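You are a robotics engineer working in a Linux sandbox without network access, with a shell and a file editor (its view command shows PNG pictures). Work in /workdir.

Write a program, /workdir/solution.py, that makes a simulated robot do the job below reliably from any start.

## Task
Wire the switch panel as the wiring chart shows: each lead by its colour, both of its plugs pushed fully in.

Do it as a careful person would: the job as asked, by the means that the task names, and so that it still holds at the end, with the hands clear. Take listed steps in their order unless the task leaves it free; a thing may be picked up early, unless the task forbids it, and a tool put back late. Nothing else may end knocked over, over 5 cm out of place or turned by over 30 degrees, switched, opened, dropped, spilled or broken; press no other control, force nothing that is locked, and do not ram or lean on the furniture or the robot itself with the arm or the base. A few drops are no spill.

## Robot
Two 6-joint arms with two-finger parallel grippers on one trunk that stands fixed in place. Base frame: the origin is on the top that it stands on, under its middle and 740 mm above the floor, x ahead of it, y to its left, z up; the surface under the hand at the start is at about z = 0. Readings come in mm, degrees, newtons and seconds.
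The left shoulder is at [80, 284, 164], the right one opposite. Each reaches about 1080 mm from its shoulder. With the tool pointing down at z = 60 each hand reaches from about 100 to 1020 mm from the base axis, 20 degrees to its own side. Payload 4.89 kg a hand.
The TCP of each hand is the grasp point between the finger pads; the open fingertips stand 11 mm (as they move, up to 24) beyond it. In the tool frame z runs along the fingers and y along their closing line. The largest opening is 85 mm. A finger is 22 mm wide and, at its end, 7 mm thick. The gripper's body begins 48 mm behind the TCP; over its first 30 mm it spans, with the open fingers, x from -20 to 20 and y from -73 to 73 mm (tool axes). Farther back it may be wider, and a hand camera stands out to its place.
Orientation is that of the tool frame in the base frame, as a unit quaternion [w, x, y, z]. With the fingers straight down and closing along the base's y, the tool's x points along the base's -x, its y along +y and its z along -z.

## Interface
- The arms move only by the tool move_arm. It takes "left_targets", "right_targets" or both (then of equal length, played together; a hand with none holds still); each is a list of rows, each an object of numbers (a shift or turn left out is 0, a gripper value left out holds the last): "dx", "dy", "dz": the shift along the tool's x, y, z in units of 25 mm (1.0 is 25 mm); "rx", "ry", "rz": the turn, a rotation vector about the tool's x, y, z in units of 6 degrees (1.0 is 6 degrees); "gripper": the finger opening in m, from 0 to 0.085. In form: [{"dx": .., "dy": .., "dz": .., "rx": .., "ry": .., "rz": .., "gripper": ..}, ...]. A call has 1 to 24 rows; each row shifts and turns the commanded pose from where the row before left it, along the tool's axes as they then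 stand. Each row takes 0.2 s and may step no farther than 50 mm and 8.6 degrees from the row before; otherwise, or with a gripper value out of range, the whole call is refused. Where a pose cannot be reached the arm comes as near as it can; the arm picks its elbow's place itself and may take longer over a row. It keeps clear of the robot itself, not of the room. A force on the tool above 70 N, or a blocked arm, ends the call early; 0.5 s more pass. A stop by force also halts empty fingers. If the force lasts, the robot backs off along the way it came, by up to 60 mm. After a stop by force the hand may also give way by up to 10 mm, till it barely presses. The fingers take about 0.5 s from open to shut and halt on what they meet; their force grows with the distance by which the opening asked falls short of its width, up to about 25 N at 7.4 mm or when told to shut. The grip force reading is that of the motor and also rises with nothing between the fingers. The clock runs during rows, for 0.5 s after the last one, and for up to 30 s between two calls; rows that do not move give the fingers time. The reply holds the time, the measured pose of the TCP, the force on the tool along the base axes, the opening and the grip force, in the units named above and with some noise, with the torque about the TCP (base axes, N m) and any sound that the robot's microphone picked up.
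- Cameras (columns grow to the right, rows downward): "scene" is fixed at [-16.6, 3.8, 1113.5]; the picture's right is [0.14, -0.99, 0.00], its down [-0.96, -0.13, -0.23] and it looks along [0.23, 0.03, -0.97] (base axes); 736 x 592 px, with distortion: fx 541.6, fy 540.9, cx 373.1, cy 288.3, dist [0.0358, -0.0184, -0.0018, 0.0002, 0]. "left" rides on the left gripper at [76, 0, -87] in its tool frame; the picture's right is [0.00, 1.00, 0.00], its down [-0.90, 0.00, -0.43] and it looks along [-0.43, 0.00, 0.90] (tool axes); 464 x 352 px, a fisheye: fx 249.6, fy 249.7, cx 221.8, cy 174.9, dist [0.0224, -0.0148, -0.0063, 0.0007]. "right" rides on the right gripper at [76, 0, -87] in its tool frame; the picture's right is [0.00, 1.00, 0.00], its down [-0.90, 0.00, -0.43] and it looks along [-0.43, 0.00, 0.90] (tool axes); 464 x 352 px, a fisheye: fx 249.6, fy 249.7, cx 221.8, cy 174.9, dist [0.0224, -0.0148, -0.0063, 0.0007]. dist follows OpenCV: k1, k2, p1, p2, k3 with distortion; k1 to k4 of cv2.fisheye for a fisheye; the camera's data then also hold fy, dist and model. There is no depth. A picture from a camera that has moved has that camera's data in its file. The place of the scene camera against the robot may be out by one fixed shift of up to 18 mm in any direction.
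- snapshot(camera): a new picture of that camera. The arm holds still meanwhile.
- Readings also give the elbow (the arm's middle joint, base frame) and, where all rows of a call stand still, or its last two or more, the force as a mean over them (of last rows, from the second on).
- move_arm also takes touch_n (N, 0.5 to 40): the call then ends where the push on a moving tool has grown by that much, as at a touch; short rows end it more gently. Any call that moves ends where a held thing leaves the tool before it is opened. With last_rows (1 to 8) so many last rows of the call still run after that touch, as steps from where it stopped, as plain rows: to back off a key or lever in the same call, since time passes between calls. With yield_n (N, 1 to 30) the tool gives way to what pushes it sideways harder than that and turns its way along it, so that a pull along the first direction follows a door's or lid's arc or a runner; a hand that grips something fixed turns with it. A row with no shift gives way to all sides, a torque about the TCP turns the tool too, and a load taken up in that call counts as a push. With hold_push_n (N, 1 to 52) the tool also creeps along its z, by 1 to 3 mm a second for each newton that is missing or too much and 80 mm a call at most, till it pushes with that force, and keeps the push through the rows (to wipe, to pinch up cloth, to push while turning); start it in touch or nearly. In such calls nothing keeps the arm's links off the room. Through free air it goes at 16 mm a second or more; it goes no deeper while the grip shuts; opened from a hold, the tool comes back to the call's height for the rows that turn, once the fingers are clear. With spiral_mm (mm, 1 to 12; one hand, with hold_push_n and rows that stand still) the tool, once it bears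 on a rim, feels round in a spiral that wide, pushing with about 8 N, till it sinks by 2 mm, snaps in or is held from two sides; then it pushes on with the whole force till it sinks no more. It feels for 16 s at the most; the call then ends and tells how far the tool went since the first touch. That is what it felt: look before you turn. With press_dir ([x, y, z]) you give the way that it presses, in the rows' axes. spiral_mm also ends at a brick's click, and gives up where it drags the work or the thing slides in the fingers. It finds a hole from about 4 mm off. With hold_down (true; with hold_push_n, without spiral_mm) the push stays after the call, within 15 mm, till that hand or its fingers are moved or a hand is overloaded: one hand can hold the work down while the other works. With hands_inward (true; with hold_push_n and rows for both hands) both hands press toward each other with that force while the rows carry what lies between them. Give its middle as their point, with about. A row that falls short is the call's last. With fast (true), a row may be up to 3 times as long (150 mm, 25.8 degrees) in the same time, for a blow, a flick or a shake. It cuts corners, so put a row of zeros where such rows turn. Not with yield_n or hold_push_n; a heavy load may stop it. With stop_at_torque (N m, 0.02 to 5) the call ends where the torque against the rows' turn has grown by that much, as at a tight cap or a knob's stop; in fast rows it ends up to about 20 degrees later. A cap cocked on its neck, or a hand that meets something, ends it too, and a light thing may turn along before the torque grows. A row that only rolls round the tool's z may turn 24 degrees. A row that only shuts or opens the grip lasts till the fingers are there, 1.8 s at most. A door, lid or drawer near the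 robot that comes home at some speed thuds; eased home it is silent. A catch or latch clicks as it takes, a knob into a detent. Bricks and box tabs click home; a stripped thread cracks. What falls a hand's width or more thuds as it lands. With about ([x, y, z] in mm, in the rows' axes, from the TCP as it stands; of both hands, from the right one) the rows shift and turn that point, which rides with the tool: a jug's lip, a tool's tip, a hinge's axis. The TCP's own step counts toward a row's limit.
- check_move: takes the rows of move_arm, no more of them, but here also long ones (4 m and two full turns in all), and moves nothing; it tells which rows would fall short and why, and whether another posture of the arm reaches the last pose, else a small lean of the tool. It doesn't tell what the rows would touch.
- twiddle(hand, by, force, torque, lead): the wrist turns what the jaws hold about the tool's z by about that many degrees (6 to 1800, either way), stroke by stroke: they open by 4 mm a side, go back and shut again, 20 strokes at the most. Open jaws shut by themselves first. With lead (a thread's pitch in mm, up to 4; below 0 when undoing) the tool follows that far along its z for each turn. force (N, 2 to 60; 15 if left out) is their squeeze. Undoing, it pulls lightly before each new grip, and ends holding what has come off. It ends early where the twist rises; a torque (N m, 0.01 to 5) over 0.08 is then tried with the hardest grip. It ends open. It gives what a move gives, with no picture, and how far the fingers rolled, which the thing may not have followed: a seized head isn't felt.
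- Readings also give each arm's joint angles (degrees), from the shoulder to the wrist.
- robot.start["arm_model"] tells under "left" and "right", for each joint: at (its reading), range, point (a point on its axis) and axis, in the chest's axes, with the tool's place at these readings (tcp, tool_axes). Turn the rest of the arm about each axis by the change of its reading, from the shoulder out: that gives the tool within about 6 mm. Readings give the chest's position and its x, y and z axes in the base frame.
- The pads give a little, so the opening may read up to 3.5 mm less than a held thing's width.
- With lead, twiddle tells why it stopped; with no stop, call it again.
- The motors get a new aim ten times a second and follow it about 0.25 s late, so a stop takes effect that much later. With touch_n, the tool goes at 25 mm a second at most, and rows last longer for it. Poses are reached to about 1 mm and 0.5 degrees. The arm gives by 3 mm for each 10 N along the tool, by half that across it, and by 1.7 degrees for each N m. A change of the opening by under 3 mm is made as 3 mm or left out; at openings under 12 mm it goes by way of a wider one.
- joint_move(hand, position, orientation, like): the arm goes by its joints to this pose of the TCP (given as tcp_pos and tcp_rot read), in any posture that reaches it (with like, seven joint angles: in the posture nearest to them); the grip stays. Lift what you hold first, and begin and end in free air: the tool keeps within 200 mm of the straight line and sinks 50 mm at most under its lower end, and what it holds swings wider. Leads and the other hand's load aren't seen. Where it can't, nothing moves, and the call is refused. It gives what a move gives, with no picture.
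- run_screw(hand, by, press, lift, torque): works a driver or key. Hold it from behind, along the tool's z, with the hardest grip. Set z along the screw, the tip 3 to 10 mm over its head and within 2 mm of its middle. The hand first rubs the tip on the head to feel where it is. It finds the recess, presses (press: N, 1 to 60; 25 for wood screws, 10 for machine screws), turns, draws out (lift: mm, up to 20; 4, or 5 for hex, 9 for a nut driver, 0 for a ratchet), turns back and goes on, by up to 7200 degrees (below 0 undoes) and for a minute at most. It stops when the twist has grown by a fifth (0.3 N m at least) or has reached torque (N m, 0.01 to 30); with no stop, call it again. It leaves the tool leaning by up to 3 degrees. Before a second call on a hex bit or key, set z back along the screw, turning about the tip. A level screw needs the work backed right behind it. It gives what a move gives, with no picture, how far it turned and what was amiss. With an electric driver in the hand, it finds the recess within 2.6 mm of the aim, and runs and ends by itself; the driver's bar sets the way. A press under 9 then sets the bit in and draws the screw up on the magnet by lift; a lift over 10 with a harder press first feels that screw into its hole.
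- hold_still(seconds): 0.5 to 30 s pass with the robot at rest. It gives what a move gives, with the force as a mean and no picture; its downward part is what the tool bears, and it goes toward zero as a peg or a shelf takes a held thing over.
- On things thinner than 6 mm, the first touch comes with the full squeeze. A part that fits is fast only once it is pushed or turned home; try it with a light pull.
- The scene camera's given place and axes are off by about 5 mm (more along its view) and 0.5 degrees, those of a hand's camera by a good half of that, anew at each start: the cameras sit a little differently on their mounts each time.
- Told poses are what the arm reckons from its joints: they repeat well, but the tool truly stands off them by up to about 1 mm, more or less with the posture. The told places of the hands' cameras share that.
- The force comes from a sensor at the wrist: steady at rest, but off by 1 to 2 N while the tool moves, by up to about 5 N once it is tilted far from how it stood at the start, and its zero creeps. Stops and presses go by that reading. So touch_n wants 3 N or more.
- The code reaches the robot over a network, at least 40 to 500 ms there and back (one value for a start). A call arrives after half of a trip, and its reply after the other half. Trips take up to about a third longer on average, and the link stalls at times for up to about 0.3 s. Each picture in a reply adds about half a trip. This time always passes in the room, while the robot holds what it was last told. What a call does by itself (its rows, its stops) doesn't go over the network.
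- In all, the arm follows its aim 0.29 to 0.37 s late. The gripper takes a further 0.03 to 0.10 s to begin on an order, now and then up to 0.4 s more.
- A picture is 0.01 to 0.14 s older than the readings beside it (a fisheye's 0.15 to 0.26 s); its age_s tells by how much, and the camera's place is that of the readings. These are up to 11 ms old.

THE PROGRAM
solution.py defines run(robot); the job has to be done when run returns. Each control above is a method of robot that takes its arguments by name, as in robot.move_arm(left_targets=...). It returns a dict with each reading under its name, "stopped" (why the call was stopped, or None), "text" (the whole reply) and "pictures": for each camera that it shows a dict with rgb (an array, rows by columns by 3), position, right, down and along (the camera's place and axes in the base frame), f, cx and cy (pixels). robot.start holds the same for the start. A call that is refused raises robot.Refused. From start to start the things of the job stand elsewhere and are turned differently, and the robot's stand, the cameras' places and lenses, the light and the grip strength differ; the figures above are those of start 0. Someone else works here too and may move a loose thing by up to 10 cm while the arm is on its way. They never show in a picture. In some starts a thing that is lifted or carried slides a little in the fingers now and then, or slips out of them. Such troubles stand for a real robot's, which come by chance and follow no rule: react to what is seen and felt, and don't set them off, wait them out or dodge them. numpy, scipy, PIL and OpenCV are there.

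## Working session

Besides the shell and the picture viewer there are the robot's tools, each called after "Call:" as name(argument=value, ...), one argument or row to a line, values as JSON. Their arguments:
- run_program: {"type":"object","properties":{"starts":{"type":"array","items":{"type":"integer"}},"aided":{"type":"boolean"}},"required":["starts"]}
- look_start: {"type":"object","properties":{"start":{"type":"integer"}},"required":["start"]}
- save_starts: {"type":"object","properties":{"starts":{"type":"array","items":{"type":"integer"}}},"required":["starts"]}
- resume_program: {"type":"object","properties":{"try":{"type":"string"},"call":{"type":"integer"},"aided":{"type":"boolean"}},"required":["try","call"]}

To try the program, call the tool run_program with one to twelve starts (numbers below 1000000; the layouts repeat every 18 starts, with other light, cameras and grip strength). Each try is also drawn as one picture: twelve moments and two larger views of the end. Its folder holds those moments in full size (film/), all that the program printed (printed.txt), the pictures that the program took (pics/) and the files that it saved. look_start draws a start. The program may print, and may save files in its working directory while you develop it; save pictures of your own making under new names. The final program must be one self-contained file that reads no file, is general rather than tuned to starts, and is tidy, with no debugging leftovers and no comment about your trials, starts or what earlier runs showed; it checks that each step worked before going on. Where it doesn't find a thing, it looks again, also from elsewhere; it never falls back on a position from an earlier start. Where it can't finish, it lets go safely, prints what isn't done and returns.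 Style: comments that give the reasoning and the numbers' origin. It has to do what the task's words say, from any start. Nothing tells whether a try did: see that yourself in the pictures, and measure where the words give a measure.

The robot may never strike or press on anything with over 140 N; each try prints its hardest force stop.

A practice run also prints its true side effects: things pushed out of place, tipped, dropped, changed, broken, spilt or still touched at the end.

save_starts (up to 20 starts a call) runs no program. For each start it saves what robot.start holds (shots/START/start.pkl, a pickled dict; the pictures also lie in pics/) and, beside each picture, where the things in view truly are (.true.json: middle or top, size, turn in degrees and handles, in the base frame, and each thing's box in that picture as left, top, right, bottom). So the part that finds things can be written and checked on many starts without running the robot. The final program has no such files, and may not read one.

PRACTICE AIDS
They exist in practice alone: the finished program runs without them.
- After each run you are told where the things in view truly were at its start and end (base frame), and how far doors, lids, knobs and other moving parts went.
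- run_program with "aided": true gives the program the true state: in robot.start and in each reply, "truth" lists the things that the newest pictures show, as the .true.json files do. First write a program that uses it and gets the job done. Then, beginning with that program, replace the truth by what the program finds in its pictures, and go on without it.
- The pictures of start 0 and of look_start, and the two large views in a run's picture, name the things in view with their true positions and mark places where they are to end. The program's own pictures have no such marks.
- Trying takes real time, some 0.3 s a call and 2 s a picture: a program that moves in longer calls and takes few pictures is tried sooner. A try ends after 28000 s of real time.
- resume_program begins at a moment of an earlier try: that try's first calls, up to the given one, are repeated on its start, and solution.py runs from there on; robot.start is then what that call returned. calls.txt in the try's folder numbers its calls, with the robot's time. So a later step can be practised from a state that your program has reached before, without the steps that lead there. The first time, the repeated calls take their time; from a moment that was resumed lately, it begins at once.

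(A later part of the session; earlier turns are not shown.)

View /workdir/v/a.png

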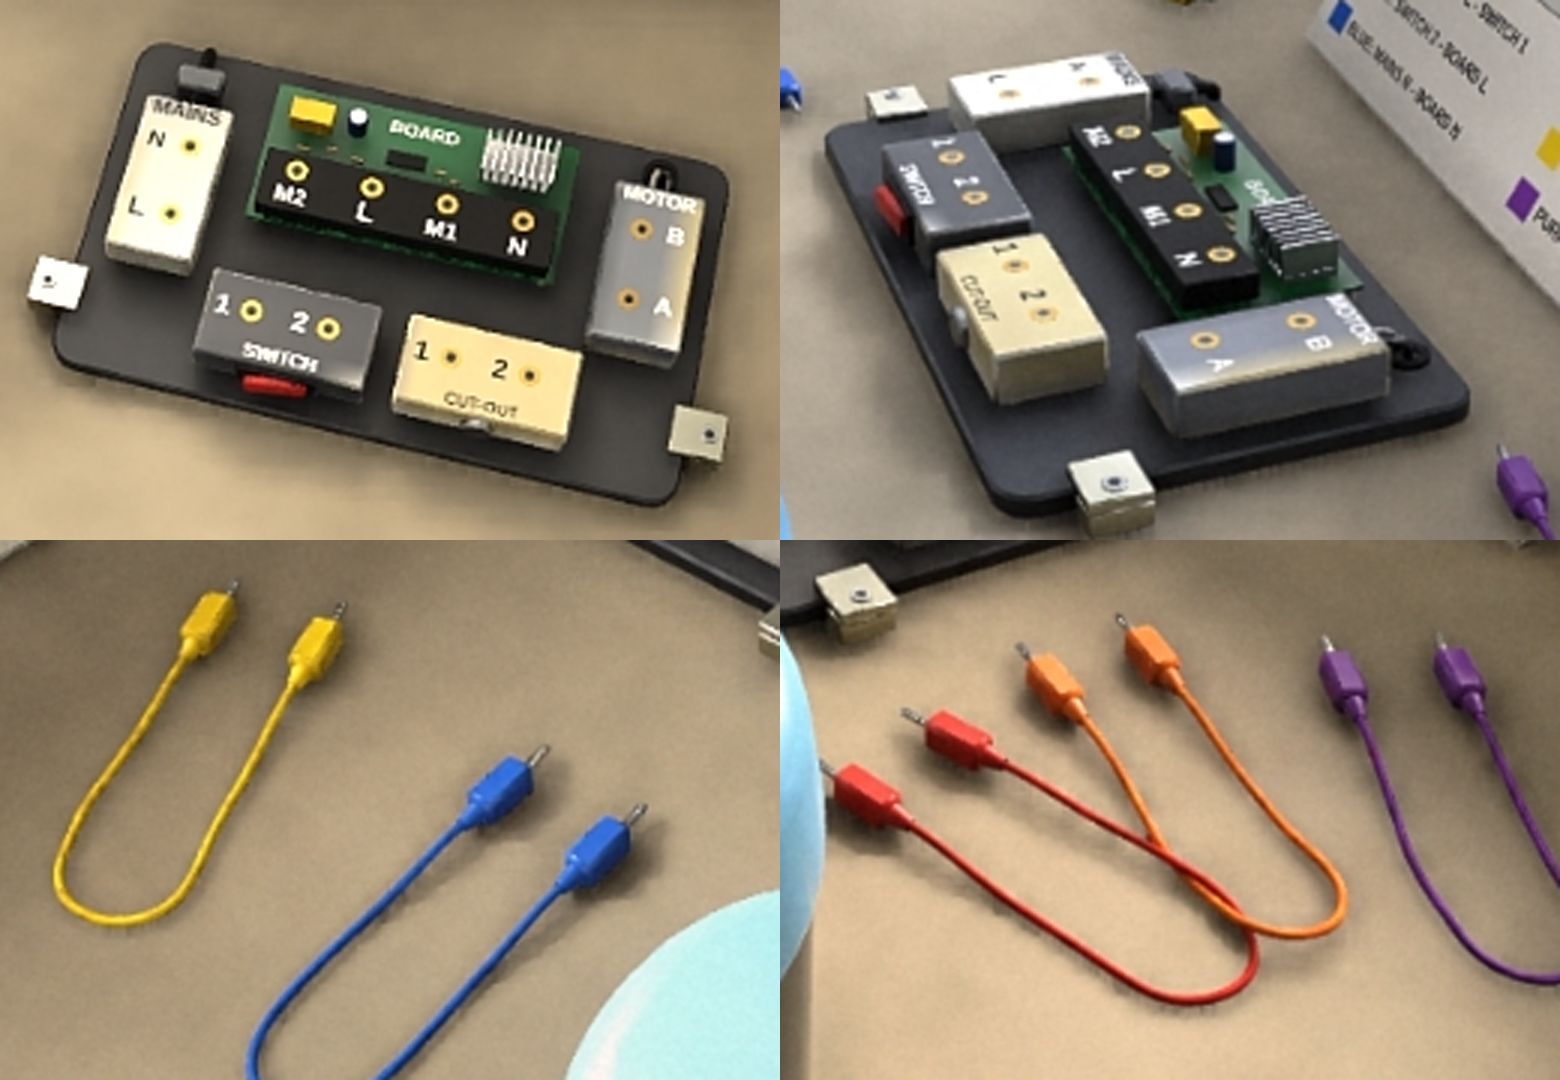

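```bash
cd /workdir; python3 -c "
import pickle
for i in range(18):
    s=pickle.load(open(f'shots/{i}/start.pkl','rb'))
    m=s['arm_model']; p=s['pictures']
    print(i,m['left']['point'][0],m['right']['point'][0],m['left']['at'],m['right']['at'],p['left']['cx'],p['left']['dist'],p['scene']['model'], (p['left']['position']-s['left_tcp_pos']).round(1))
"
grep -h -o '{"name": "[a-z ]*"' shots/*/pics/*.true.json | sort | uniq -c; grep -h -o '{"name": "wir[^}]*}' shots/*/pics/*.true.json
mkdir -p src
cat > solution.py <<'EOF'
import numpy as np, pickle, time
from scipy.spatial.transform import Rotation as Rot
def pose(r,h):
    q=r[h+'_tcp_rot']; return np.array(r[h+'_tcp_pos'],float), Rot.from_quat([q[1],q[2],q[3],q[0]]).as_matrix()
def rows(p0,R0,p1,R1,g=None,step=45,ang=8):
    rv=Rot.from_matrix(R0.T@R1).as_rotvec()
    n=max(1,int(np.ceil(max(np.linalg.norm(p1-p0)/step,np.degrees(np.linalg.norm(rv))/ang))))
    out=[]
    for i in range(n):
        R=R0@Rot.from_rotvec(rv*i/n).as_matrix()
        d=R.T@(p1-p0)/n/25; w=np.degrees(rv)/n/6
        row=dict(dx=d[0],dy=d[1],dz=d[2],rx=w[0],ry=w[1],rz=w[2])
        if g is not None: row['gripper']=g
        out.append({k:float(v) for k,v in row.items()})
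    return out
DOWN=np.diag([-1.,1,-1])
def run(robot):
    st={'r':robot.start}; pics=[]
    print([t['name'] for t in robot.start.get('truth',[])] if isinstance(robot.start.get('truth'),list) else robot.start.get('truth'))
    def go(h,p,R,g=None):
        rs=rows(*pose(st['r'],h),np.array(p,float),R,g)
        for i in range(0,len(rs),24):
            t=time.time()
            st['r']=robot.move_arm(**{h+'_targets':rs[i:i+24]})
            print('move',len(rs),time.time()-t,st['r']['time_s'],st['r']['stopped'],list(st['r'].get('pictures',{})),st['r'][h+'_tcp_pos'],p)
    def snap(h):
        t=time.time()
        r=robot.snapshot(camera=h); print('snap',time.time()-t,r.get('time_s'))
        pics.append((h,r)); return r
    def look(h,target,dist,yaw,pitch,g=None):
        R=Rot.from_euler('z',yaw,degrees=True).as_matrix()@DOWN@Rot.from_euler('y',pitch,degrees=True).as_matrix()
        al=R@np.array([-0.2,0,0.98])
        p=np.array(target)-al*dist-R@np.array([76,0,-87])
        go(h,p,R,g); return snap(h)
    c=[290,-40,25]
    r=look('right',c,330,0,0); print(r['text']); print(st['r']['text']); print(r.get('truth'))
    print(robot.check_move(right_targets=[dict(dx=16)])); print(robot.check_move(right_targets=[dict(dx=1)]))
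    r=look('right',c,220,0,10); print(r.get('truth'))
    look('right',c,220,60,10)
    look('right',c,220,120,10)
    look('right',c,220,-60,10,0.012)
    look('right',c,190,0,-10,0.0)
    look('right',[290,-260,6],160,90,0,0.03)
    snap('scene')
    look('right',[290,-260,6],350,0,0,0.085)
    look('left',[250,200,6],350,0,0)
    look('left',c,220,0,10)
    pickle.dump(pics,open('pics.pkl','wb'))
EOF
```

```text
0 [60.0, 420.0, 0.0] [60.0, -420.0, 0.0] [-8.48, 3.01, 0.0, 98.81, 101.82, 89.99, -8.46] [13.74, 4.77, 0.0, 94.53, 99.31, 90.01, 13.7] 221.8 [ 0.0224 -0.0148 -0.0063  0.0007] radial [-76.4   0.1  86.6]
1 [60.0, 420.0, 0.0] [60.0, -420.0, 0.0] [-17.14, 6.18, 0.0, 93.05, 99.24, 89.99, -17.13] [11.12, 2.05, 0.0, 96.8, 98.73, 89.99, 11.05] 221.8 [ 0.0224 -0.0148 -0.0063  0.0007] radial [-76.7   0.2  86.6]
2 [60.0, 420.0, 0.0] [60.0, -420.0, 0.0] [-6.62, -8.67, 0.0, 102.48, 93.7, 89.73, -6.83] [20.29, 11.63, 0.0, 85.2, 96.86, 89.96, 20.35] 221.8 [ 0.0224 -0.0148 -0.0063  0.0007] radial [-76.1   1.1  86.8]
3 [60.0, 420.0, 0.0] [60.0, -420.0, 0.0] [-20.27, -14.43, 0.0, 102.04, 87.58, 90.02, -20.29] [22.48, 20.87, 0.0, 76.93, 97.75, 90.0, 22.48] 221.8 [ 0.0224 -0.0148 -0.0063  0.0007] radial [-76.2  -0.4  86.6]
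4 [60.0, 420.0, 0.0] [60.0, -420.0, 0.0] [-5.96, -0.57, 0.0, 96.8, 96.25, 90.01, -5.96] [20.13, 11.24, 0.0, 83.02, 94.32, 90.02, 20.12] 221.8 [ 0.0224 -0.0148 -0.0063  0.0007] radial [-76.3   0.2  86.7]
5 [60.0, 420.0, 0.0] [60.0, -420.0, 0.0] [-3.56, 18.51, 0.0, 79.69, 98.13, 89.96, -3.62] [-6.43, 9.99, 0.0, 88.6, 98.59, 90.0, -6.43] 221.8 [ 0.0224 -0.0148 -0.0063  0.0007] radial [-76.4  -0.1  86.8]
6 [60.0, 420.0, 0.0] [60.0, -420.0, 0.0] [1.76, -7.77, 0.0, 97.21, 89.49, 89.96, 1.68] [12.94, 4.4, 0.0, 97.59, 101.98, 90.06, 12.95] 221.8 [ 0.0224 -0.0148 -0.0063  0.0007] radial [-76.2  -0.1  86.3]
7 [60.0, 420.0, 0.0] [60.0, -420.0, 0.0] [0.07, -2.13, 0.0, 99.05, 96.77, 89.92, -0.14] [20.28, 12.31, 0.0, 89.19, 101.53, 89.94, 20.32] 221.8 [ 0.0224 -0.0148 -0.0063  0.0007] radial [-76.1   0.1  86.8]
8 [60.0, 420.0, 0.0] [60.0, -420.0, 0.0] [0.21, -2.25, 0.0, 97.2, 94.99, 90.02, 0.2] [17.54, 8.25, 0.0, 79.65, 87.95, 89.99, 17.53] 221.8 [ 0.0224 -0.0148 -0.0063  0.0007] radial [-76.9  -0.2  86.8]
9 [60.0, 420.0, 0.0] [60.0, -420.0, 0.0] [-3.31, 12.62, 0.0, 81.52, 94.06, 89.99, -3.22] [15.07, 6.55, 0.0, 94.69, 101.29, 89.96, 15.06] 221.8 [ 0.0224 -0.0148 -0.0063  0.0007] radial [-76.3   0.4  87. ]
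10 [60.0, 420.0, 0.0] [60.0, -420.0, 0.0] [5.45, 11.58, 0.0, 81.24, 92.83, 90.0, 5.43] [-3.53, 12.19, 0.0, 83.24, 95.43, 90.01, -3.49] 221.8 [ 0.0224 -0.0148 -0.0063  0.0007] radial [-76.4  -0.6  86.8]
11 [60.0, 420.0, 0.0] [60.0, -420.0, 0.0] [-29.26, 2.57, 0.0, 90.98, 93.53, 89.95, -29.28] [26.38, 18.86, 0.0, 79.68, 98.58, 89.95, 26.43] 221.8 [ 0.0224 -0.0148 -0.0063  0.0007] radial [-76.6  -0.1  86.6]
12 [60.0, 420.0, 0.0] [60.0, -420.0, 0.0] [-27.62, 0.8, 0.0, 96.55, 97.34, 89.98, -27.66] [29.03, 7.73, 0.0, 89.11, 96.94, 90.04, 28.96] 221.8 [ 0.0224 -0.0148 -0.0063  0.0007] radial [-76.5   0.   86.8]
13 [60.0, 420.0, 0.0] [60.0, -420.0, 0.0] [2.41, -7.16, 0.0, 95.11, 88.02, 90.0, 2.28] [8.6, 5.48, 0.0, 84.69, 90.24, 90.02, 8.61] 221.8 [ 0.0224 -0.0148 -0.0063  0.0007] radial [-75.9   0.1  86.6]
14 [60.0, 420.0, 0.0] [60.0, -420.0, 0.0] [-10.38, 6.05, 0.0, 94.81, 100.92, 90.02, -10.44] [15.96, 6.51, 0.0, 83.68, 90.13, 90.02, 15.96] 221.8 [ 0.0224 -0.0148 -0.0063  0.0007] radial [-76.4  -0.4  86.5]
15 [60.0, 420.0, 0.0] [60.0, -420.0, 0.0] [-5.56, -14.17, 0.0, 108.86, 94.68, 89.97, -5.48] [19.44, 10.36, 0.0, 81.94, 92.32, 89.98, 19.48] 221.8 [ 0.0224 -0.0148 -0.0063  0.0007] radial [-76.1  -0.4  86.6]
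16 [60.0, 420.0, 0.0] [60.0, -420.0, 0.0] [-3.76, -4.52, 0.0, 93.28, 88.79, 89.97, -3.78] [4.32, 4.65, 0.0, 92.85, 97.52, 89.94, 4.32] 221.8 [ 0.0224 -0.0148 -0.0063  0.0007] radial [-76.8   0.1  86.7]
17 [60.0, 420.0, 0.0] [60.0, -420.0, 0.0] [-11.12, 3.32, 0.0, 91.15, 94.54, 90.0, -11.14] [15.26, 5.79, 0.0, 83.22, 89.03, 90.0, 15.27] 221.8 [ 0.0224 -0.0148 -0.0063  0.0007] radial [-76.5   0.5  86.7]
     54 {"name": "blue lead"
    108 {"name": "blue plug"
     51 {"name": "brown lead"
     93 {"name": "brown plug"
     54 {"name": "orange lead"
    108 {"name": "orange plug"
     54 {"name": "purple lead"
     15 {"name": "purple plug"
     54 {"name": "red lead"
    108 {"name": "red plug"
      3 {"name": "wiring chart"
     54 {"name": "yellow lead"
    108 {"name": "yellow plug"
{"name": "wiring chart", "centre": [586.0, -116.0, 133.0], "size": [420.0, 193.0, 265.0], "yaw": -84.0, "tilt": 0, "foot_top_z": [0.0, 265.0], "box": [-59, 21, 155, 219]}
{"name": "wiring chart", "centre": [586.0, -116.0, 133.0], "size": [420.0, 193.0, 265.0], "yaw": -84.0, "tilt": 0, "foot_top_z": [0.0, 265.0], "box": [214, 0, 502, 230]}
{"name": "wiring chart", "centre": [586.0, -116.0, 133.0], "size": [420.0, 193.0, 265.0], "yaw": -84.0, "tilt": 0, "foot_top_z": [0.0, 265.0], "box": [421, 135, 692, 418]}
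```

Call:
run_program(
  starts=[0],
  aided=true,
)

```text
start 0: the program ran to its end; ended at 29 s after 23 calls; force stops 0; side effects: none; picture: runs/002_start0/film.png
truly, at the start (base frame, mm): brown lead middle [98.0, 196.0, 3.0]; brown plug middle [97.0, 110.0, 6.0], turned -73.0 degrees; brown plug middle [139.0, 121.0, 6.0], turned -81.0 degrees; red lead middle [101.0, -234.0, 3.0]; red plug middle [89.0, -149.0, 6.0], turned -97.0 degrees; red plug middle [133.0, -154.0, 6.0], turned -95.0 degrees; blue lead middle [296.0, 257.0, 5.0]; blue plug middle [286.0, 173.0, 6.0], turned -161.0 degrees; blue plug middle [330.0, 181.0, 6.0], turned 1.0 degrees; orange lead middle [266.0, -320.0, 3.0]; orange plug middle [266.0, -234.0, 6.0], turned -111.0 degrees; orange plug middle [309.0, -246.0, 6.0], turned -107.0 degrees; yellow lead middle [291.0, 326.0, 3.0]; yellow plug middle [276.0, 242.0, 6.0], turned -80.0 degrees; yellow plug middle [320.0, 246.0, 6.0], turned -137.0 degrees; purple lead middle [428.0, -370.0, 3.0]
truly, at the end (base frame, mm): brown lead middle [98.0, 196.0, 3.0]; brown plug middle [97.0, 110.0, 6.0], turned -73.0 degrees; brown plug middle [139.0, 121.0, 6.0], turned -81.0 degrees; red lead middle [101.0, -234.0, 3.0]; red plug middle [89.0, -149.0, 6.0], turned -97.0 degrees; red plug middle [133.0, -154.0, 6.0], turned -95.0 degrees; blue lead middle [296.0, 257.0, 5.0]; blue plug middle [286.0, 173.0, 6.0], turned -161.0 degrees; blue plug middle [330.0, 181.0, 6.0], turned 1.0 degrees; orange lead middle [266.0, -320.0, 3.0]; orange plug middle [266.0, -234.0, 6.0], turned -111.0 degrees; orange plug middle [309.0, -246.0, 6.0], turned -107.0 degrees; yellow lead middle [291.0, 326.0, 3.0];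 yellow plug middle [276.0, 242.0, 6.0], turned -80.0 degrees; yellow plug middle [320.0, 246.0, 6.0], turned -137.0 degrees; purple lead middle [428.0, -370.0, 3.0]
 'blue lead', 'centre': [296.0, 257.0, 5.0], 'corners': [[283.0, 194.0, 6.0], [326.0, 201.0, 6.0], [313.0, 298.0, 8.0], [267.0, 292.0, 6.0]], 'top_z': 8.0}, {'name': 'blue plug', 'centre': [286.0, 173.0, 6.0], 'size': [12.0, 12.0, 46.0], 'yaw': -161.0, 'tilt': 90, 'foot_top_z': [0.0, 12.0]}, {'name': 'blue plug', 'centre': [330.0, 181.0, 6.0], 'size': [12.0, 12.0, 46.0], 'yaw': 1.0, 'tilt': 90, 'foot_top_z': [0.0, 12.0]}, {'name': 'orange lead', 'centre': [266.0, -320.0, 3.0], 'corners': [[269.0, -371.0, 2.0], [303.0, -266.0, 6.0], [261.0, -254.0, 6.0], [241.0, -363.0, 2.0]], 'top_z': 6.0}, {'name': 'orange plug', 'centre': [266.0, -234.0, 6.0], 'size': [12.0, 12.0, 46.0], 'yaw': -111.0, 'tilt': 90, 'foot_top_z': [0.0, 12.0]}, {'name': 'orange plug', 'centre': [309.0, -246.0, 6.0], 'size': [12.0, 12.0, 46.0], 'yaw': -107.0, 'tilt': 90, 'foot_top_z': [0.0, 12.0]}, {'name': 'yellow lead', 'centre': [291.0, 326.0, 3.0], 'corners': [[274.0, 263.0, 6.0], [318.0, 266.0, 6.0], [302.0, 372.0, 2.0], [268.0, 370.0, 2.0]], 'top_z': 6.0}, {'name': 'yellow plug', 'centre': [276.0, 242.0, 6.0], 'size': [12.0, 12.0, 46.0], 'yaw': -80.0, 'tilt': 90, 'foot_top_z': [0.0, 12.0]}, {'name': 'yellow plug', 'centre': [320.0, 246.0, 6.0], 'size': [12.0, 12.0, 46.0], 'yaw': -137.0, 'tilt': 90, 'foot_top_z': [0.0, 12.0]}, {'name': 'purple lead', 'centre': [428.0, -370.0, 3.0], 'corners': [[425.0, -420.0, 2.0], [454.0, -414.0, 2.0], [437.0, -305.0, 6.0], [394.0, -313.0, 6.0]], 'top_z': 6.0}]
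move 8 1.6335959434509277 6.8 None [] [316.8, 7.2, 145.8] [316.92250187   6.63114111 146.08953535]
snap 1.032318115234375 None
move 8 1.7849867343902588 9.6 None [] [262.8, 6.0, 145.8] [263.07749813   6.63114111 146.08953535]
snap 0.8304059505462646 None
move 23 2.318110466003418 13.3 None [] [291.8, -42.3, 145.6] [316.92250187 -86.63114111 146.08953535]
snap 1.0237970352172852 None
move 19 0.803926944732666 14.7 None [] [291.7, -42.3, 145.5] [310.19679539 -40.         129.29155985]
snap 0.7067101001739502 None
move 16 2.6111347675323486 19.0 None [] [289.1, -215.7, 76.6] [ 290.  -216.    75.8]
snap 1.1227951049804688 None
snap 1.0153570175170898 None
move 12 2.3319406509399414 22.8 None [] [295.5, -260.4, 261.3] [ 296. -260.  262.]
snap 1.0446598529815674 None
move 9 1.8008205890655518 25.8 None [] [256.0, 199.9, 262.4] [256. 200. 262.]
snap 1.1018140316009521 None
move 7 1.5569257736206055 28.3 None [] [343.8, -40.5, 146.6] [343.84500374 -40.         146.08953535]
snap 0.7247745990753174 None
```

```bash
cd /workdir; ls runs/002_start0 runs/002_start0/*/; cut -c1-700 runs/002_start0/printed.txt | grep -v "^\[{" | head -70; cut -c1-200 runs/002_start0/calls.txt
```

```text
runs/002_start0:
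calls.txt
film
film.png
pics
pics.pkl
printed.txt
solution.py

runs/002_start0/film/:
00_0s.png
01_7s.png
02_7s.png
03_13s.png
04_13s.png
05_19s.png
06_19s.png
07_19s.png
08_19s.png
09_26s.png
10_26s.png
11_29s.png

runs/002_start0/pics/:
000_left.json
000_left.png
000_right.json
000_right.png
000_scene.json
000_scene.png
002_right.json
002_right.png
006_right.json
006_right.png
009_right.json
009_right.png
011_right.json
011_right.png
014_right.json
014_right.png
016_right.json
016_right.png
019_right.json
019_right.png
020_scene.json
020_scene.png
022_right.json
022_right.png
025_left.json
025_left.png
027_left.json
027_left.png
['brown lead', 'brown plug', 'brown plug', 'red lead', 'red plug', 'red plug', 'blue lead', 'blue plug', 'blue plug', 'orange lead', 'orange plug', 'orange plug', 'yellow lead', 'yellow plug', 'yellow plug', 'purple lead']
move 6 1.2893054485321045 2.0 None [] [299.6, -40.1, 261.3] [300.  -40.  261.4]
snap 0.7924456596374512 None
taken
time_s: 2.0
left_tcp_pos: [580.1, 362.1, 266.0]
left_tcp_rot: [0.0, 0.0, 1.0, 0.0]
left_ft_force: [0.3, 0.0, -0.1]
left_wrist_torque: [0.0, 0.05, 0.0]
left_gripper_width: 85.2
left_gripper_force: 0.1
left_joint angles: [-8.5, 3.0, 0.0, 98.8, 101.8, 90.0, -8.5]
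left_elbow: [82.9, 416.0, 588.0]
right_tcp_pos: [299.6, -40.1, 261.3]
right_tcp_rot: [0.002, 0.0, 1.0, -0.001]
right_ft_force: [0.2, -0.3, 0.2]
right_wrist_torque: [0.06, 0.05, 0.0]
right_gripper_width: 85.2
right_gripper_force: 0.1
right_joint angles: [40.5, -7.4, 0.0, 109.5, 102.2, 90.2, 40.5]
right_elbow: [14.1, -450.1, 584.9]
right joints allow a turn about the tool's z of: [130.0, -210.0]
chest position: [-0.2, 0.1, 164.0]
chest axes: [[1.0, 0.0, 0.0], [0.0, 1.0, 0.0], [0.0, 0.0, 1.0]]
{'stopped': None, 'text': "right hand would fall short: row 1 (row 1: the arm would meet the robot's body; short by 95.0 mm and 0.0 degrees; no clear posture reaches the last pose from here; it does with the tool turned by [15.0, 0.0, 0.0] degrees about the base axes)", 'right hand would fall short': "row 1 (row 1: the arm would meet the robot's body; short by 95.0 mm and 0.0 degrees; no clear posture reaches the last pose from here; it does with the tool turned by [15.0, 0.0, 0.0] degrees about the base axes)", 'truth': [{'name': 'brown lead', 'centre': [98.0, 196.0, 3.0], 'corners': [[92.0, 130.0, 6.0], [134.0, 141.0, 6.0], [102.0, 246.0, 2.0], [75.0, 239.0, 2.0]], 'top_z': 6.0}, {'name': 
{'stopped': None, 'text': 'every row is in reach', 'every row is in reach': '', 'truth': [{'name': 'brown lead', 'centre': [98.0, 196.0, 3.0], 'corners': [[92.0, 130.0, 6.0], [134.0, 141.0, 6.0], [102.0, 246.0, 2.0], [75.0, 239.0, 2.0]], 'top_z': 6.0}, {'name': 'brown plug', 'centre': [97.0, 110.0, 6.0], 'size': [12.0, 12.0, 46.0], 'yaw': -73.0, 'tilt': 90, 'foot_top_z': [0.0, 12.0]}, {'name': 'brown plug', 'centre': [139.0, 121.0, 6.0], 'size': [12.0, 12.0, 46.0], 'yaw': -81.0, 'tilt': 90, 'foot_top_z': [0.0, 12.0]}, {'name': 'red lead', 'centre': [101.0, -234.0, 3.0], 'corners': [[111.0, -283.0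, 2.0], [130.0, -175.0, 6.0], [87.0, -170.0, 6.0], [80.0, -278.0, 2.0]], 'top_z': 6.0}, {'name': 
move 3 0.9807705879211426 4.1 None [] [343.7, -39.6, 146.5] [343.84500374 -40.         146.08953535]
snap 0.7025136947631836 None
move 8 1.6335959434509277 6.8 None [] [316.8, 7.2, 145.8] [316.92250187   6.63114111 146.08953535]
snap 1.032318115234375 None
move 8 1.7849867343902588 9.6 None [] [262.8, 6.0, 145.8] [263.07749813   6.63114111 146.08953535]
snap 0.8304059505462646 None
move 23 2.318110466003418 13.3 None [] [291.8, -42.3, 145.6] [316.92250187 -86.63114111 146.08953535]
snap 1.0237970352172852 None
move 19 0.803926944732666 14.7 None [] [291.7, -42.3, 145.5] [310.19679539 -40.         129.29155985]
snap 0.7067101001739502 None
move 16 2.6111347675323486 19.0 None [] [289.1, -215.7, 76.6] [ 290.  -216.    75.8]
snap 1.1227951049804688 None
snap 1.0153570175170898 None
move 12 2.3319406509399414 22.8 None [] [295.5, -260.4, 261.3] [ 296. -260.  262.]
snap 1.0446598529815674 None
move 9 1.8008205890655518 25.8 None [] [256.0, 199.9, 262.4] [256. 200. 262.]
snap 1.1018140316009521 None
move 7 1.5569257736206055 28.3 None [] [343.8, -40.5, 146.6] [343.84500374 -40.         146.08953535]
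snap 0.7247745990753174 None
1 2.0 s move_arm
2 2.2 s snapshot
3 2.5 s check_move
4 2.6 s check_move
5 4.1 s move_arm
6 4.3 s snapshot
7 6.8 s move_arm
8 7.0 s snapshot
9 9.6 s move_arm
10 9.8 s snapshot
11 13.3 s move_arm
12 13.5 s snapshot
13 14.7 s move_arm
14 14.8 s snapshot
15 19.0 s move_arm
16 19.2 s snapshot
17 19.4 s snapshot
18 22.8 s move_arm
19 23.0 s snapshot
20 25.8 s move_arm
21 25.9 s snapshot
22 28.3 s move_arm
23 28.4 s snapshot
```

View /workdir/runs/002_start0/film.png

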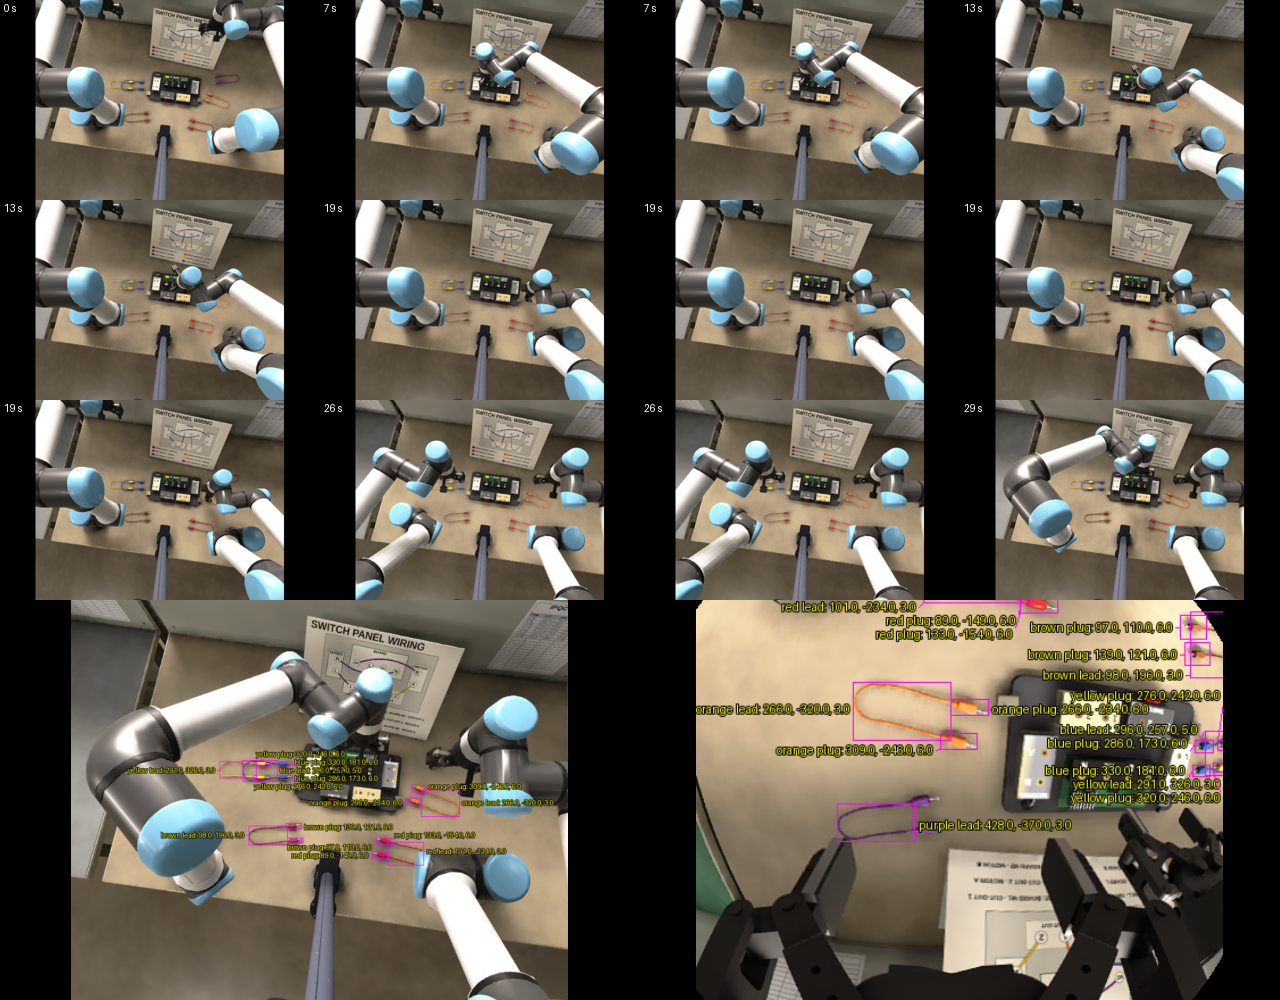

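```bash
cd /workdir; cat > mont.py <<'EOF'
import sys,cv2,numpy as np,glob,os
def montage(files,out,cols=3,s=1.0,crop=None):
    ims=[]
    for f in files:
        im=cv2.imread(f) if isinstance(f,str) else f
        if crop and im.shape[0]==352: im=im[crop[1]:crop[3],crop[0]:crop[2]]
        if ims: im=cv2.resize(im,ims[0].shape[1::-1],interpolation=cv2.INTER_CUBIC)
        else: im=cv2.resize(im,None,fx=s,fy=s,interpolation=cv2.INTER_CUBIC)
        if isinstance(f,str): cv2.putText(im,os.path.basename(f)[:-4],(3,14),0,0.5,(0,255,0),1)
        ims.append(im)
    while len(ims)%cols: ims.append(np.zeros_like(ims[0]))
    cv2.imwrite(out,np.vstack([np.hstack(ims[i:i+cols]) for i in range(0,len(ims),cols)]))
if __name__=='__main__':
    run=glob.glob(f'runs/{sys.argv[1]}*')[0]; cols=int(sys.argv[2]); s=float(sys.argv[3])
    allf=sorted(glob.glob(run+'/pics/*.png'),key=lambda f:int(os.path.basename(f).split('_')[0]))
    fs=[];crop=None
    for a in sys.argv[4:]:
        if a.startswith('c='): crop=[int(v) for v in a[2:].split(',')]; continue
        lo,hi=(a.split('-')+[a])[:2]
        fs+=[f for f in allf if int(lo)<=int(os.path.basename(f).split('_')[0])<=int(hi)]
    montage(fs,'v/a.png',cols,s,crop)
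EOF
python3 mont.py 002 3 1.3 2 6 9 14 16 19
```

```text
(no output)
```

View /workdir/v/a.png

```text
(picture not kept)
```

```bash
cd /workdir; cat > lib0.py <<'EOF'
import numpy as np, cv2, pickle, time, json, glob
from scipy.spatial.transform import Rotation as Rot
from scipy.optimize import least_squares
np.set_printoptions(precision=2,suppress=True,linewidth=170)
def unit(v): v=np.asarray(v,float); return v/np.linalg.norm(v,axis=-1,keepdims=True)
def pose(r,h):
    q=r[h+'_tcp_rot']; return np.array(r[h+'_tcp_pos'],float), Rot.from_quat([q[1],q[2],q[3],q[0]]).as_matrix()
class View:
    def __init__(s,p,corr=np.zeros(6)):
        s.p=p; s.rgb=p.get('rgb'); s.R0=Rot.from_matrix(np.array([p['right'],p['down'],p['along']]).T).as_matrix(); s.c0=np.array(p['position'],float)
        s.f=np.array([p['f'],p['fy']]); s.pp=np.array([p['cx'],p['cy']]); s.k=np.array(p['dist']); s.fish=p['model']=='fisheye'; s.set(corr)
    def set(s,corr):
        s.R=s.R0@Rot.from_rotvec(corr[3:6]).as_matrix(); s.c=s.c0+s.R0@corr[:3]; return s
    def proj(s,P):
        q=(np.asarray(P,float)-s.c)@s.R; k=s.k
        if s.fish:
            r=np.hypot(q[...,0],q[...,1])+1e-9; t=np.arctan2(r,q[...,2]); t2=t*t
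            d=t*(1+t2*(k[0]+t2*(k[1]+t2*(k[2]+t2*k[3]))))
            return q[...,:2]*(d/r)[...,None]*s.f+s.pp
        x,y=q[...,0]/q[...,2],q[...,1]/q[...,2]; r2=x*x+y*y; g=1+r2*(k[0]+r2*(k[1]+r2*k[4]))
        return np.stack([x*g+2*k[2]*x*y+k[3]*(r2+2*x*x),y*g+k[2]*(r2+2*y*y)+2*k[3]*x*y],-1)*s.f+s.pp
    def ray(s,uv):
        m=(np.asarray(uv,float)-s.pp)/s.f; d=np.linalg.norm(m,axis=-1)+1e-9; t=d.copy(); k=s.k
        for _ in range(8):
            t2=t*t; t=d/(1+t2*(k[0]+t2*(k[1]+t2*(k[2]+t2*k[3]))))
        return np.concatenate([m*(np.sin(t)/d)[...,None],np.cos(t)[...,None]],-1)@s.R.T
    def hit(s,uv,z):
        r=s.ray(uv); return s.c+r*((z-s.c[2])/r[...,2])[...,None]
    def sample(s,P,img=None):
        uv=s.proj(P).astype(np.float32); return cv2.remap(s.rgb if img is None else img,uv[...,0],uv[...,1],cv2.INTER_CUBIC)
def load(png):
    p=json.load(open(png[:-4]+'.json')); p['rgb']=cv2.imread(png)[:,:,::-1].copy(); return p
def ring(v,P,rad=6,res=0.25):
    n=int((rad+6)/res); g=np.arange(-n,n+1)*res
    G=np.stack(np.broadcast_arrays(P[0]+g[:,None],P[1]+g[None],P[2]),-1)
    im=v.sample(G).astype(np.float32); s=np.ascontiguousarray(im[...,0]-0.8*im[...,2])
    m=int(6/res); t=np.arange(-m,m+1)*res; r=np.hypot(t[:,None],t[None])
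    T=cv2.GaussianBlur(((r>2.2)&(r<4.5)).astype(np.float32),(0,0),0.6/res)
    c=cv2.matchTemplate(s,T,cv2.TM_CCOEFF_NORMED); i,j=np.unravel_index(c[1:-1,1:-1].argmax(),c[1:-1,1:-1].shape); i+=1;j+=1
    di=0.5*(c[i-1,j]-c[i+1,j])/(c[i-1,j]-2*c[i,j]+c[i+1,j]-1e-9); dj=0.5*(c[i,j-1]-c[i,j+1])/(c[i,j-1]-2*c[i,j]+c[i,j+1]-1e-9)
    return np.array([P[0]+(i+di-n+m)*res,P[1]+(j+dj-n+m)*res,P[2]]),c[i,j]
EOF
cat > t1.py <<'EOF'
from lib0 import *
fs=[f'runs/002_start0/pics/{n:03d}_right.png' for n in (2,6,9,11,14,22)]+[f'runs/002_start0/pics/{n:03d}_left.png' for n in (25,27)]
V=[View(load(f)) for f in fs]
names=['mainsL','mainsN','sw1','sw2','cut1','cut2','motA','motB','M2','L','M1','N']
px=np.array([(1060,171),(1055,223),(997,109),(941,106),(848,105),(792,107),(742,183),(746,235),(986,223),(933,222),(877,222),(821,222)],float); px[:,0]-=603; px/=1.3
P=V[1].hit(px,28); x=np.r_[P.ravel(),np.zeros(12)]
for it in range(3):
    obs=[]
    for a,v in enumerate(V):
        for b in range(12):
            Q,c=ring(v,x[3*b:3*b+3],8 if it==0 else 3)
            if c>0.6: obs.append((a,b,v.proj(Q),c))
    def res(x):
        for a,v in enumerate(V): v.set(x[36:42] if a<6 else x[42:])
        return np.r_[np.concatenate([V[a].proj(x[3*b:3*b+3])-u for a,b,u,c in obs])/0.3,x[36:]/np.tile([2,2,2,.004,.004,.004],2)]
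    x=least_squares(res,x,loss='soft_l1').x; r=res(x)[:-12].reshape(-1,2)*0.3
    print(len(obs),r.std(),np.mean([o[3] for o in obs]))
P=x[:36].reshape(12,3); print(P,x[36:]*np.tile([1,1,1,57,57,57],2))
for a in range(8): k=[i for i,o in enumerate(obs) if o[0]==a]; print(a,len(k),r[k].mean(0),r[k].std(0))
u=unit(P[11]-P[8]); w=np.cross([0,0,1],u); print(np.c_[(P-P[8:].mean(0))@u,(P-P[8:].mean(0))@w],u)
o=P[8:].mean(0)
g=np.arange(-170,170,0.25); h=np.arange(70,-130,-0.25)
G=o+g[None,:,None]*u+h[:,None,None]*w
im=V[1].sample(G)[:,:,::-1].copy()
for a in range(-160,170,20): cv2.putText(im,str(a),(int((a+170)*4),12),0,.4,(0,0,255)); cv2.line(im,(int((a+170)*4),0),(int((a+170)*4),25),(0,0,255))
for a in range(-120,70,20): cv2.putText(im,str(a),(0,int((70-a)*4)),0,.4,(0,0,255)); cv2.line(im,(0,int((70-a)*4)),(40,int((70-a)*4)),(0,0,255))
cv2.imwrite('v/a.png',im)
EOF
python3 t1.py
```

```text
86 0.12848427722443412 0.7736433
87 0.13019226318001687 0.7906452
87 0.13038113662697046 0.7907713
[[ 302.81   82.06   30.4 ]
 [ 340.81   82.09   30.44]
 [ 262.87   31.01   30.07]
 [ 262.93   -6.99   29.99]
 [ 263.09  -67.07   29.57]
 [ 263.17 -105.2    29.43]
 [ 313.24 -144.16   29.68]
 [ 351.27 -144.11   29.87]
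 [ 341.03   27.19   29.87]
 [ 341.06  -10.91   29.87]
 [ 341.16  -48.96   29.8 ]
 [ 341.22  -87.     29.68]] [-1.09  1.11  1.37 -0.36  0.35 -0.26  1.82 -0.46  4.33 -0.15 -0.01 -0.16]
0 11 [-0.22  0.03] [0.07 0.07]
1 12 [-0.01 -0.16] [0.07 0.08]
2 12 [-0.05  0.14] [0.07 0.1 ]
3 8 [0.08 0.05] [0.07 0.07]
4 10 [ 0.09 -0.08] [0.13 0.11]
5 12 [0.12 0.03] [0.1  0.09]
6 12 [0.02 0.01] [0.13 0.12]
7 10 [-0.02 -0.  ] [0.06 0.03]
[[-112.05  -38.12]
 [-112.01   -0.13]
 [ -61.06  -78.15]
 [ -23.06  -78.15]
 [  37.02  -78.09]
 [  75.15  -78.07]
 [ 114.19  -28.06]
 [ 114.21    9.96]
 [ -57.11    0.01]
 [ -19.02   -0.02]
 [  19.04    0.01]
 [  57.08    0.01]] [ 0. -1. -0.]
```

View /workdir/v/a.png

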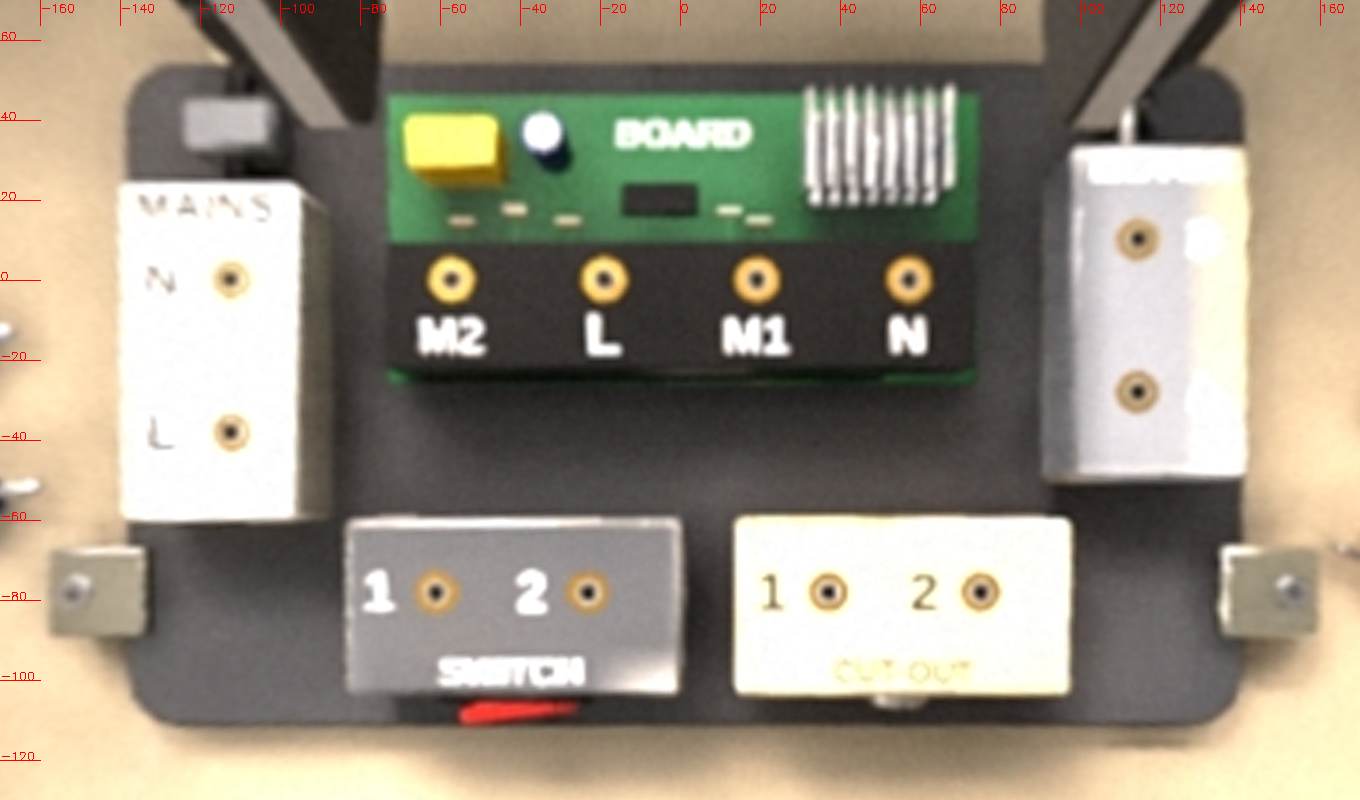

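```bash
cd /workdir; cat > t2.py <<'EOF'
from lib0 import *
corr=np.array([-1.09,1.11,1.37,-0.36/57,0.35/57,-0.26/57])
v=View(load('runs/002_start0/pics/019_right.png'),corr)
ims=[]
for c,a,z in [((266,-234),(5,20),6),((309,-246),(6,20),6),((390.2,-292.6),(-.183,.983),6)]:
    a=unit([*a,0]); w=np.cross([0,0,1],a)
    g=np.arange(-35,35,0.07); h=np.arange(12,-12,-0.07)
    im=v.sample(np.array([*c,z])+g[None,:,None]*a+h[:,None,None]*w)[:,:,::-1].copy()
    for k in range(-30,35,5): x=int((k+35)/.07); cv2.putText(im,str(k),(x,12),0,.4,(255,0,0)); cv2.line(im,(x,0),(x,50),(255,0,0))
    ims.append(im)
A=np.vstack(ims)
p=cv2.imread('shots/7/pics/000_scene.png')[40:200,0:140]; q=cv2.imread('shots/10/pics/000_scene.png')[60:220,596:736]
B=np.vstack([cv2.resize(x,(450,A.shape[0]//2),interpolation=cv2.INTER_CUBIC) for x in (p,q)])
cv2.imwrite('v/a.png',np.hstack([A[:len(B)],B]))
EOF
python3 t2.py
```

```text
(no output)
```

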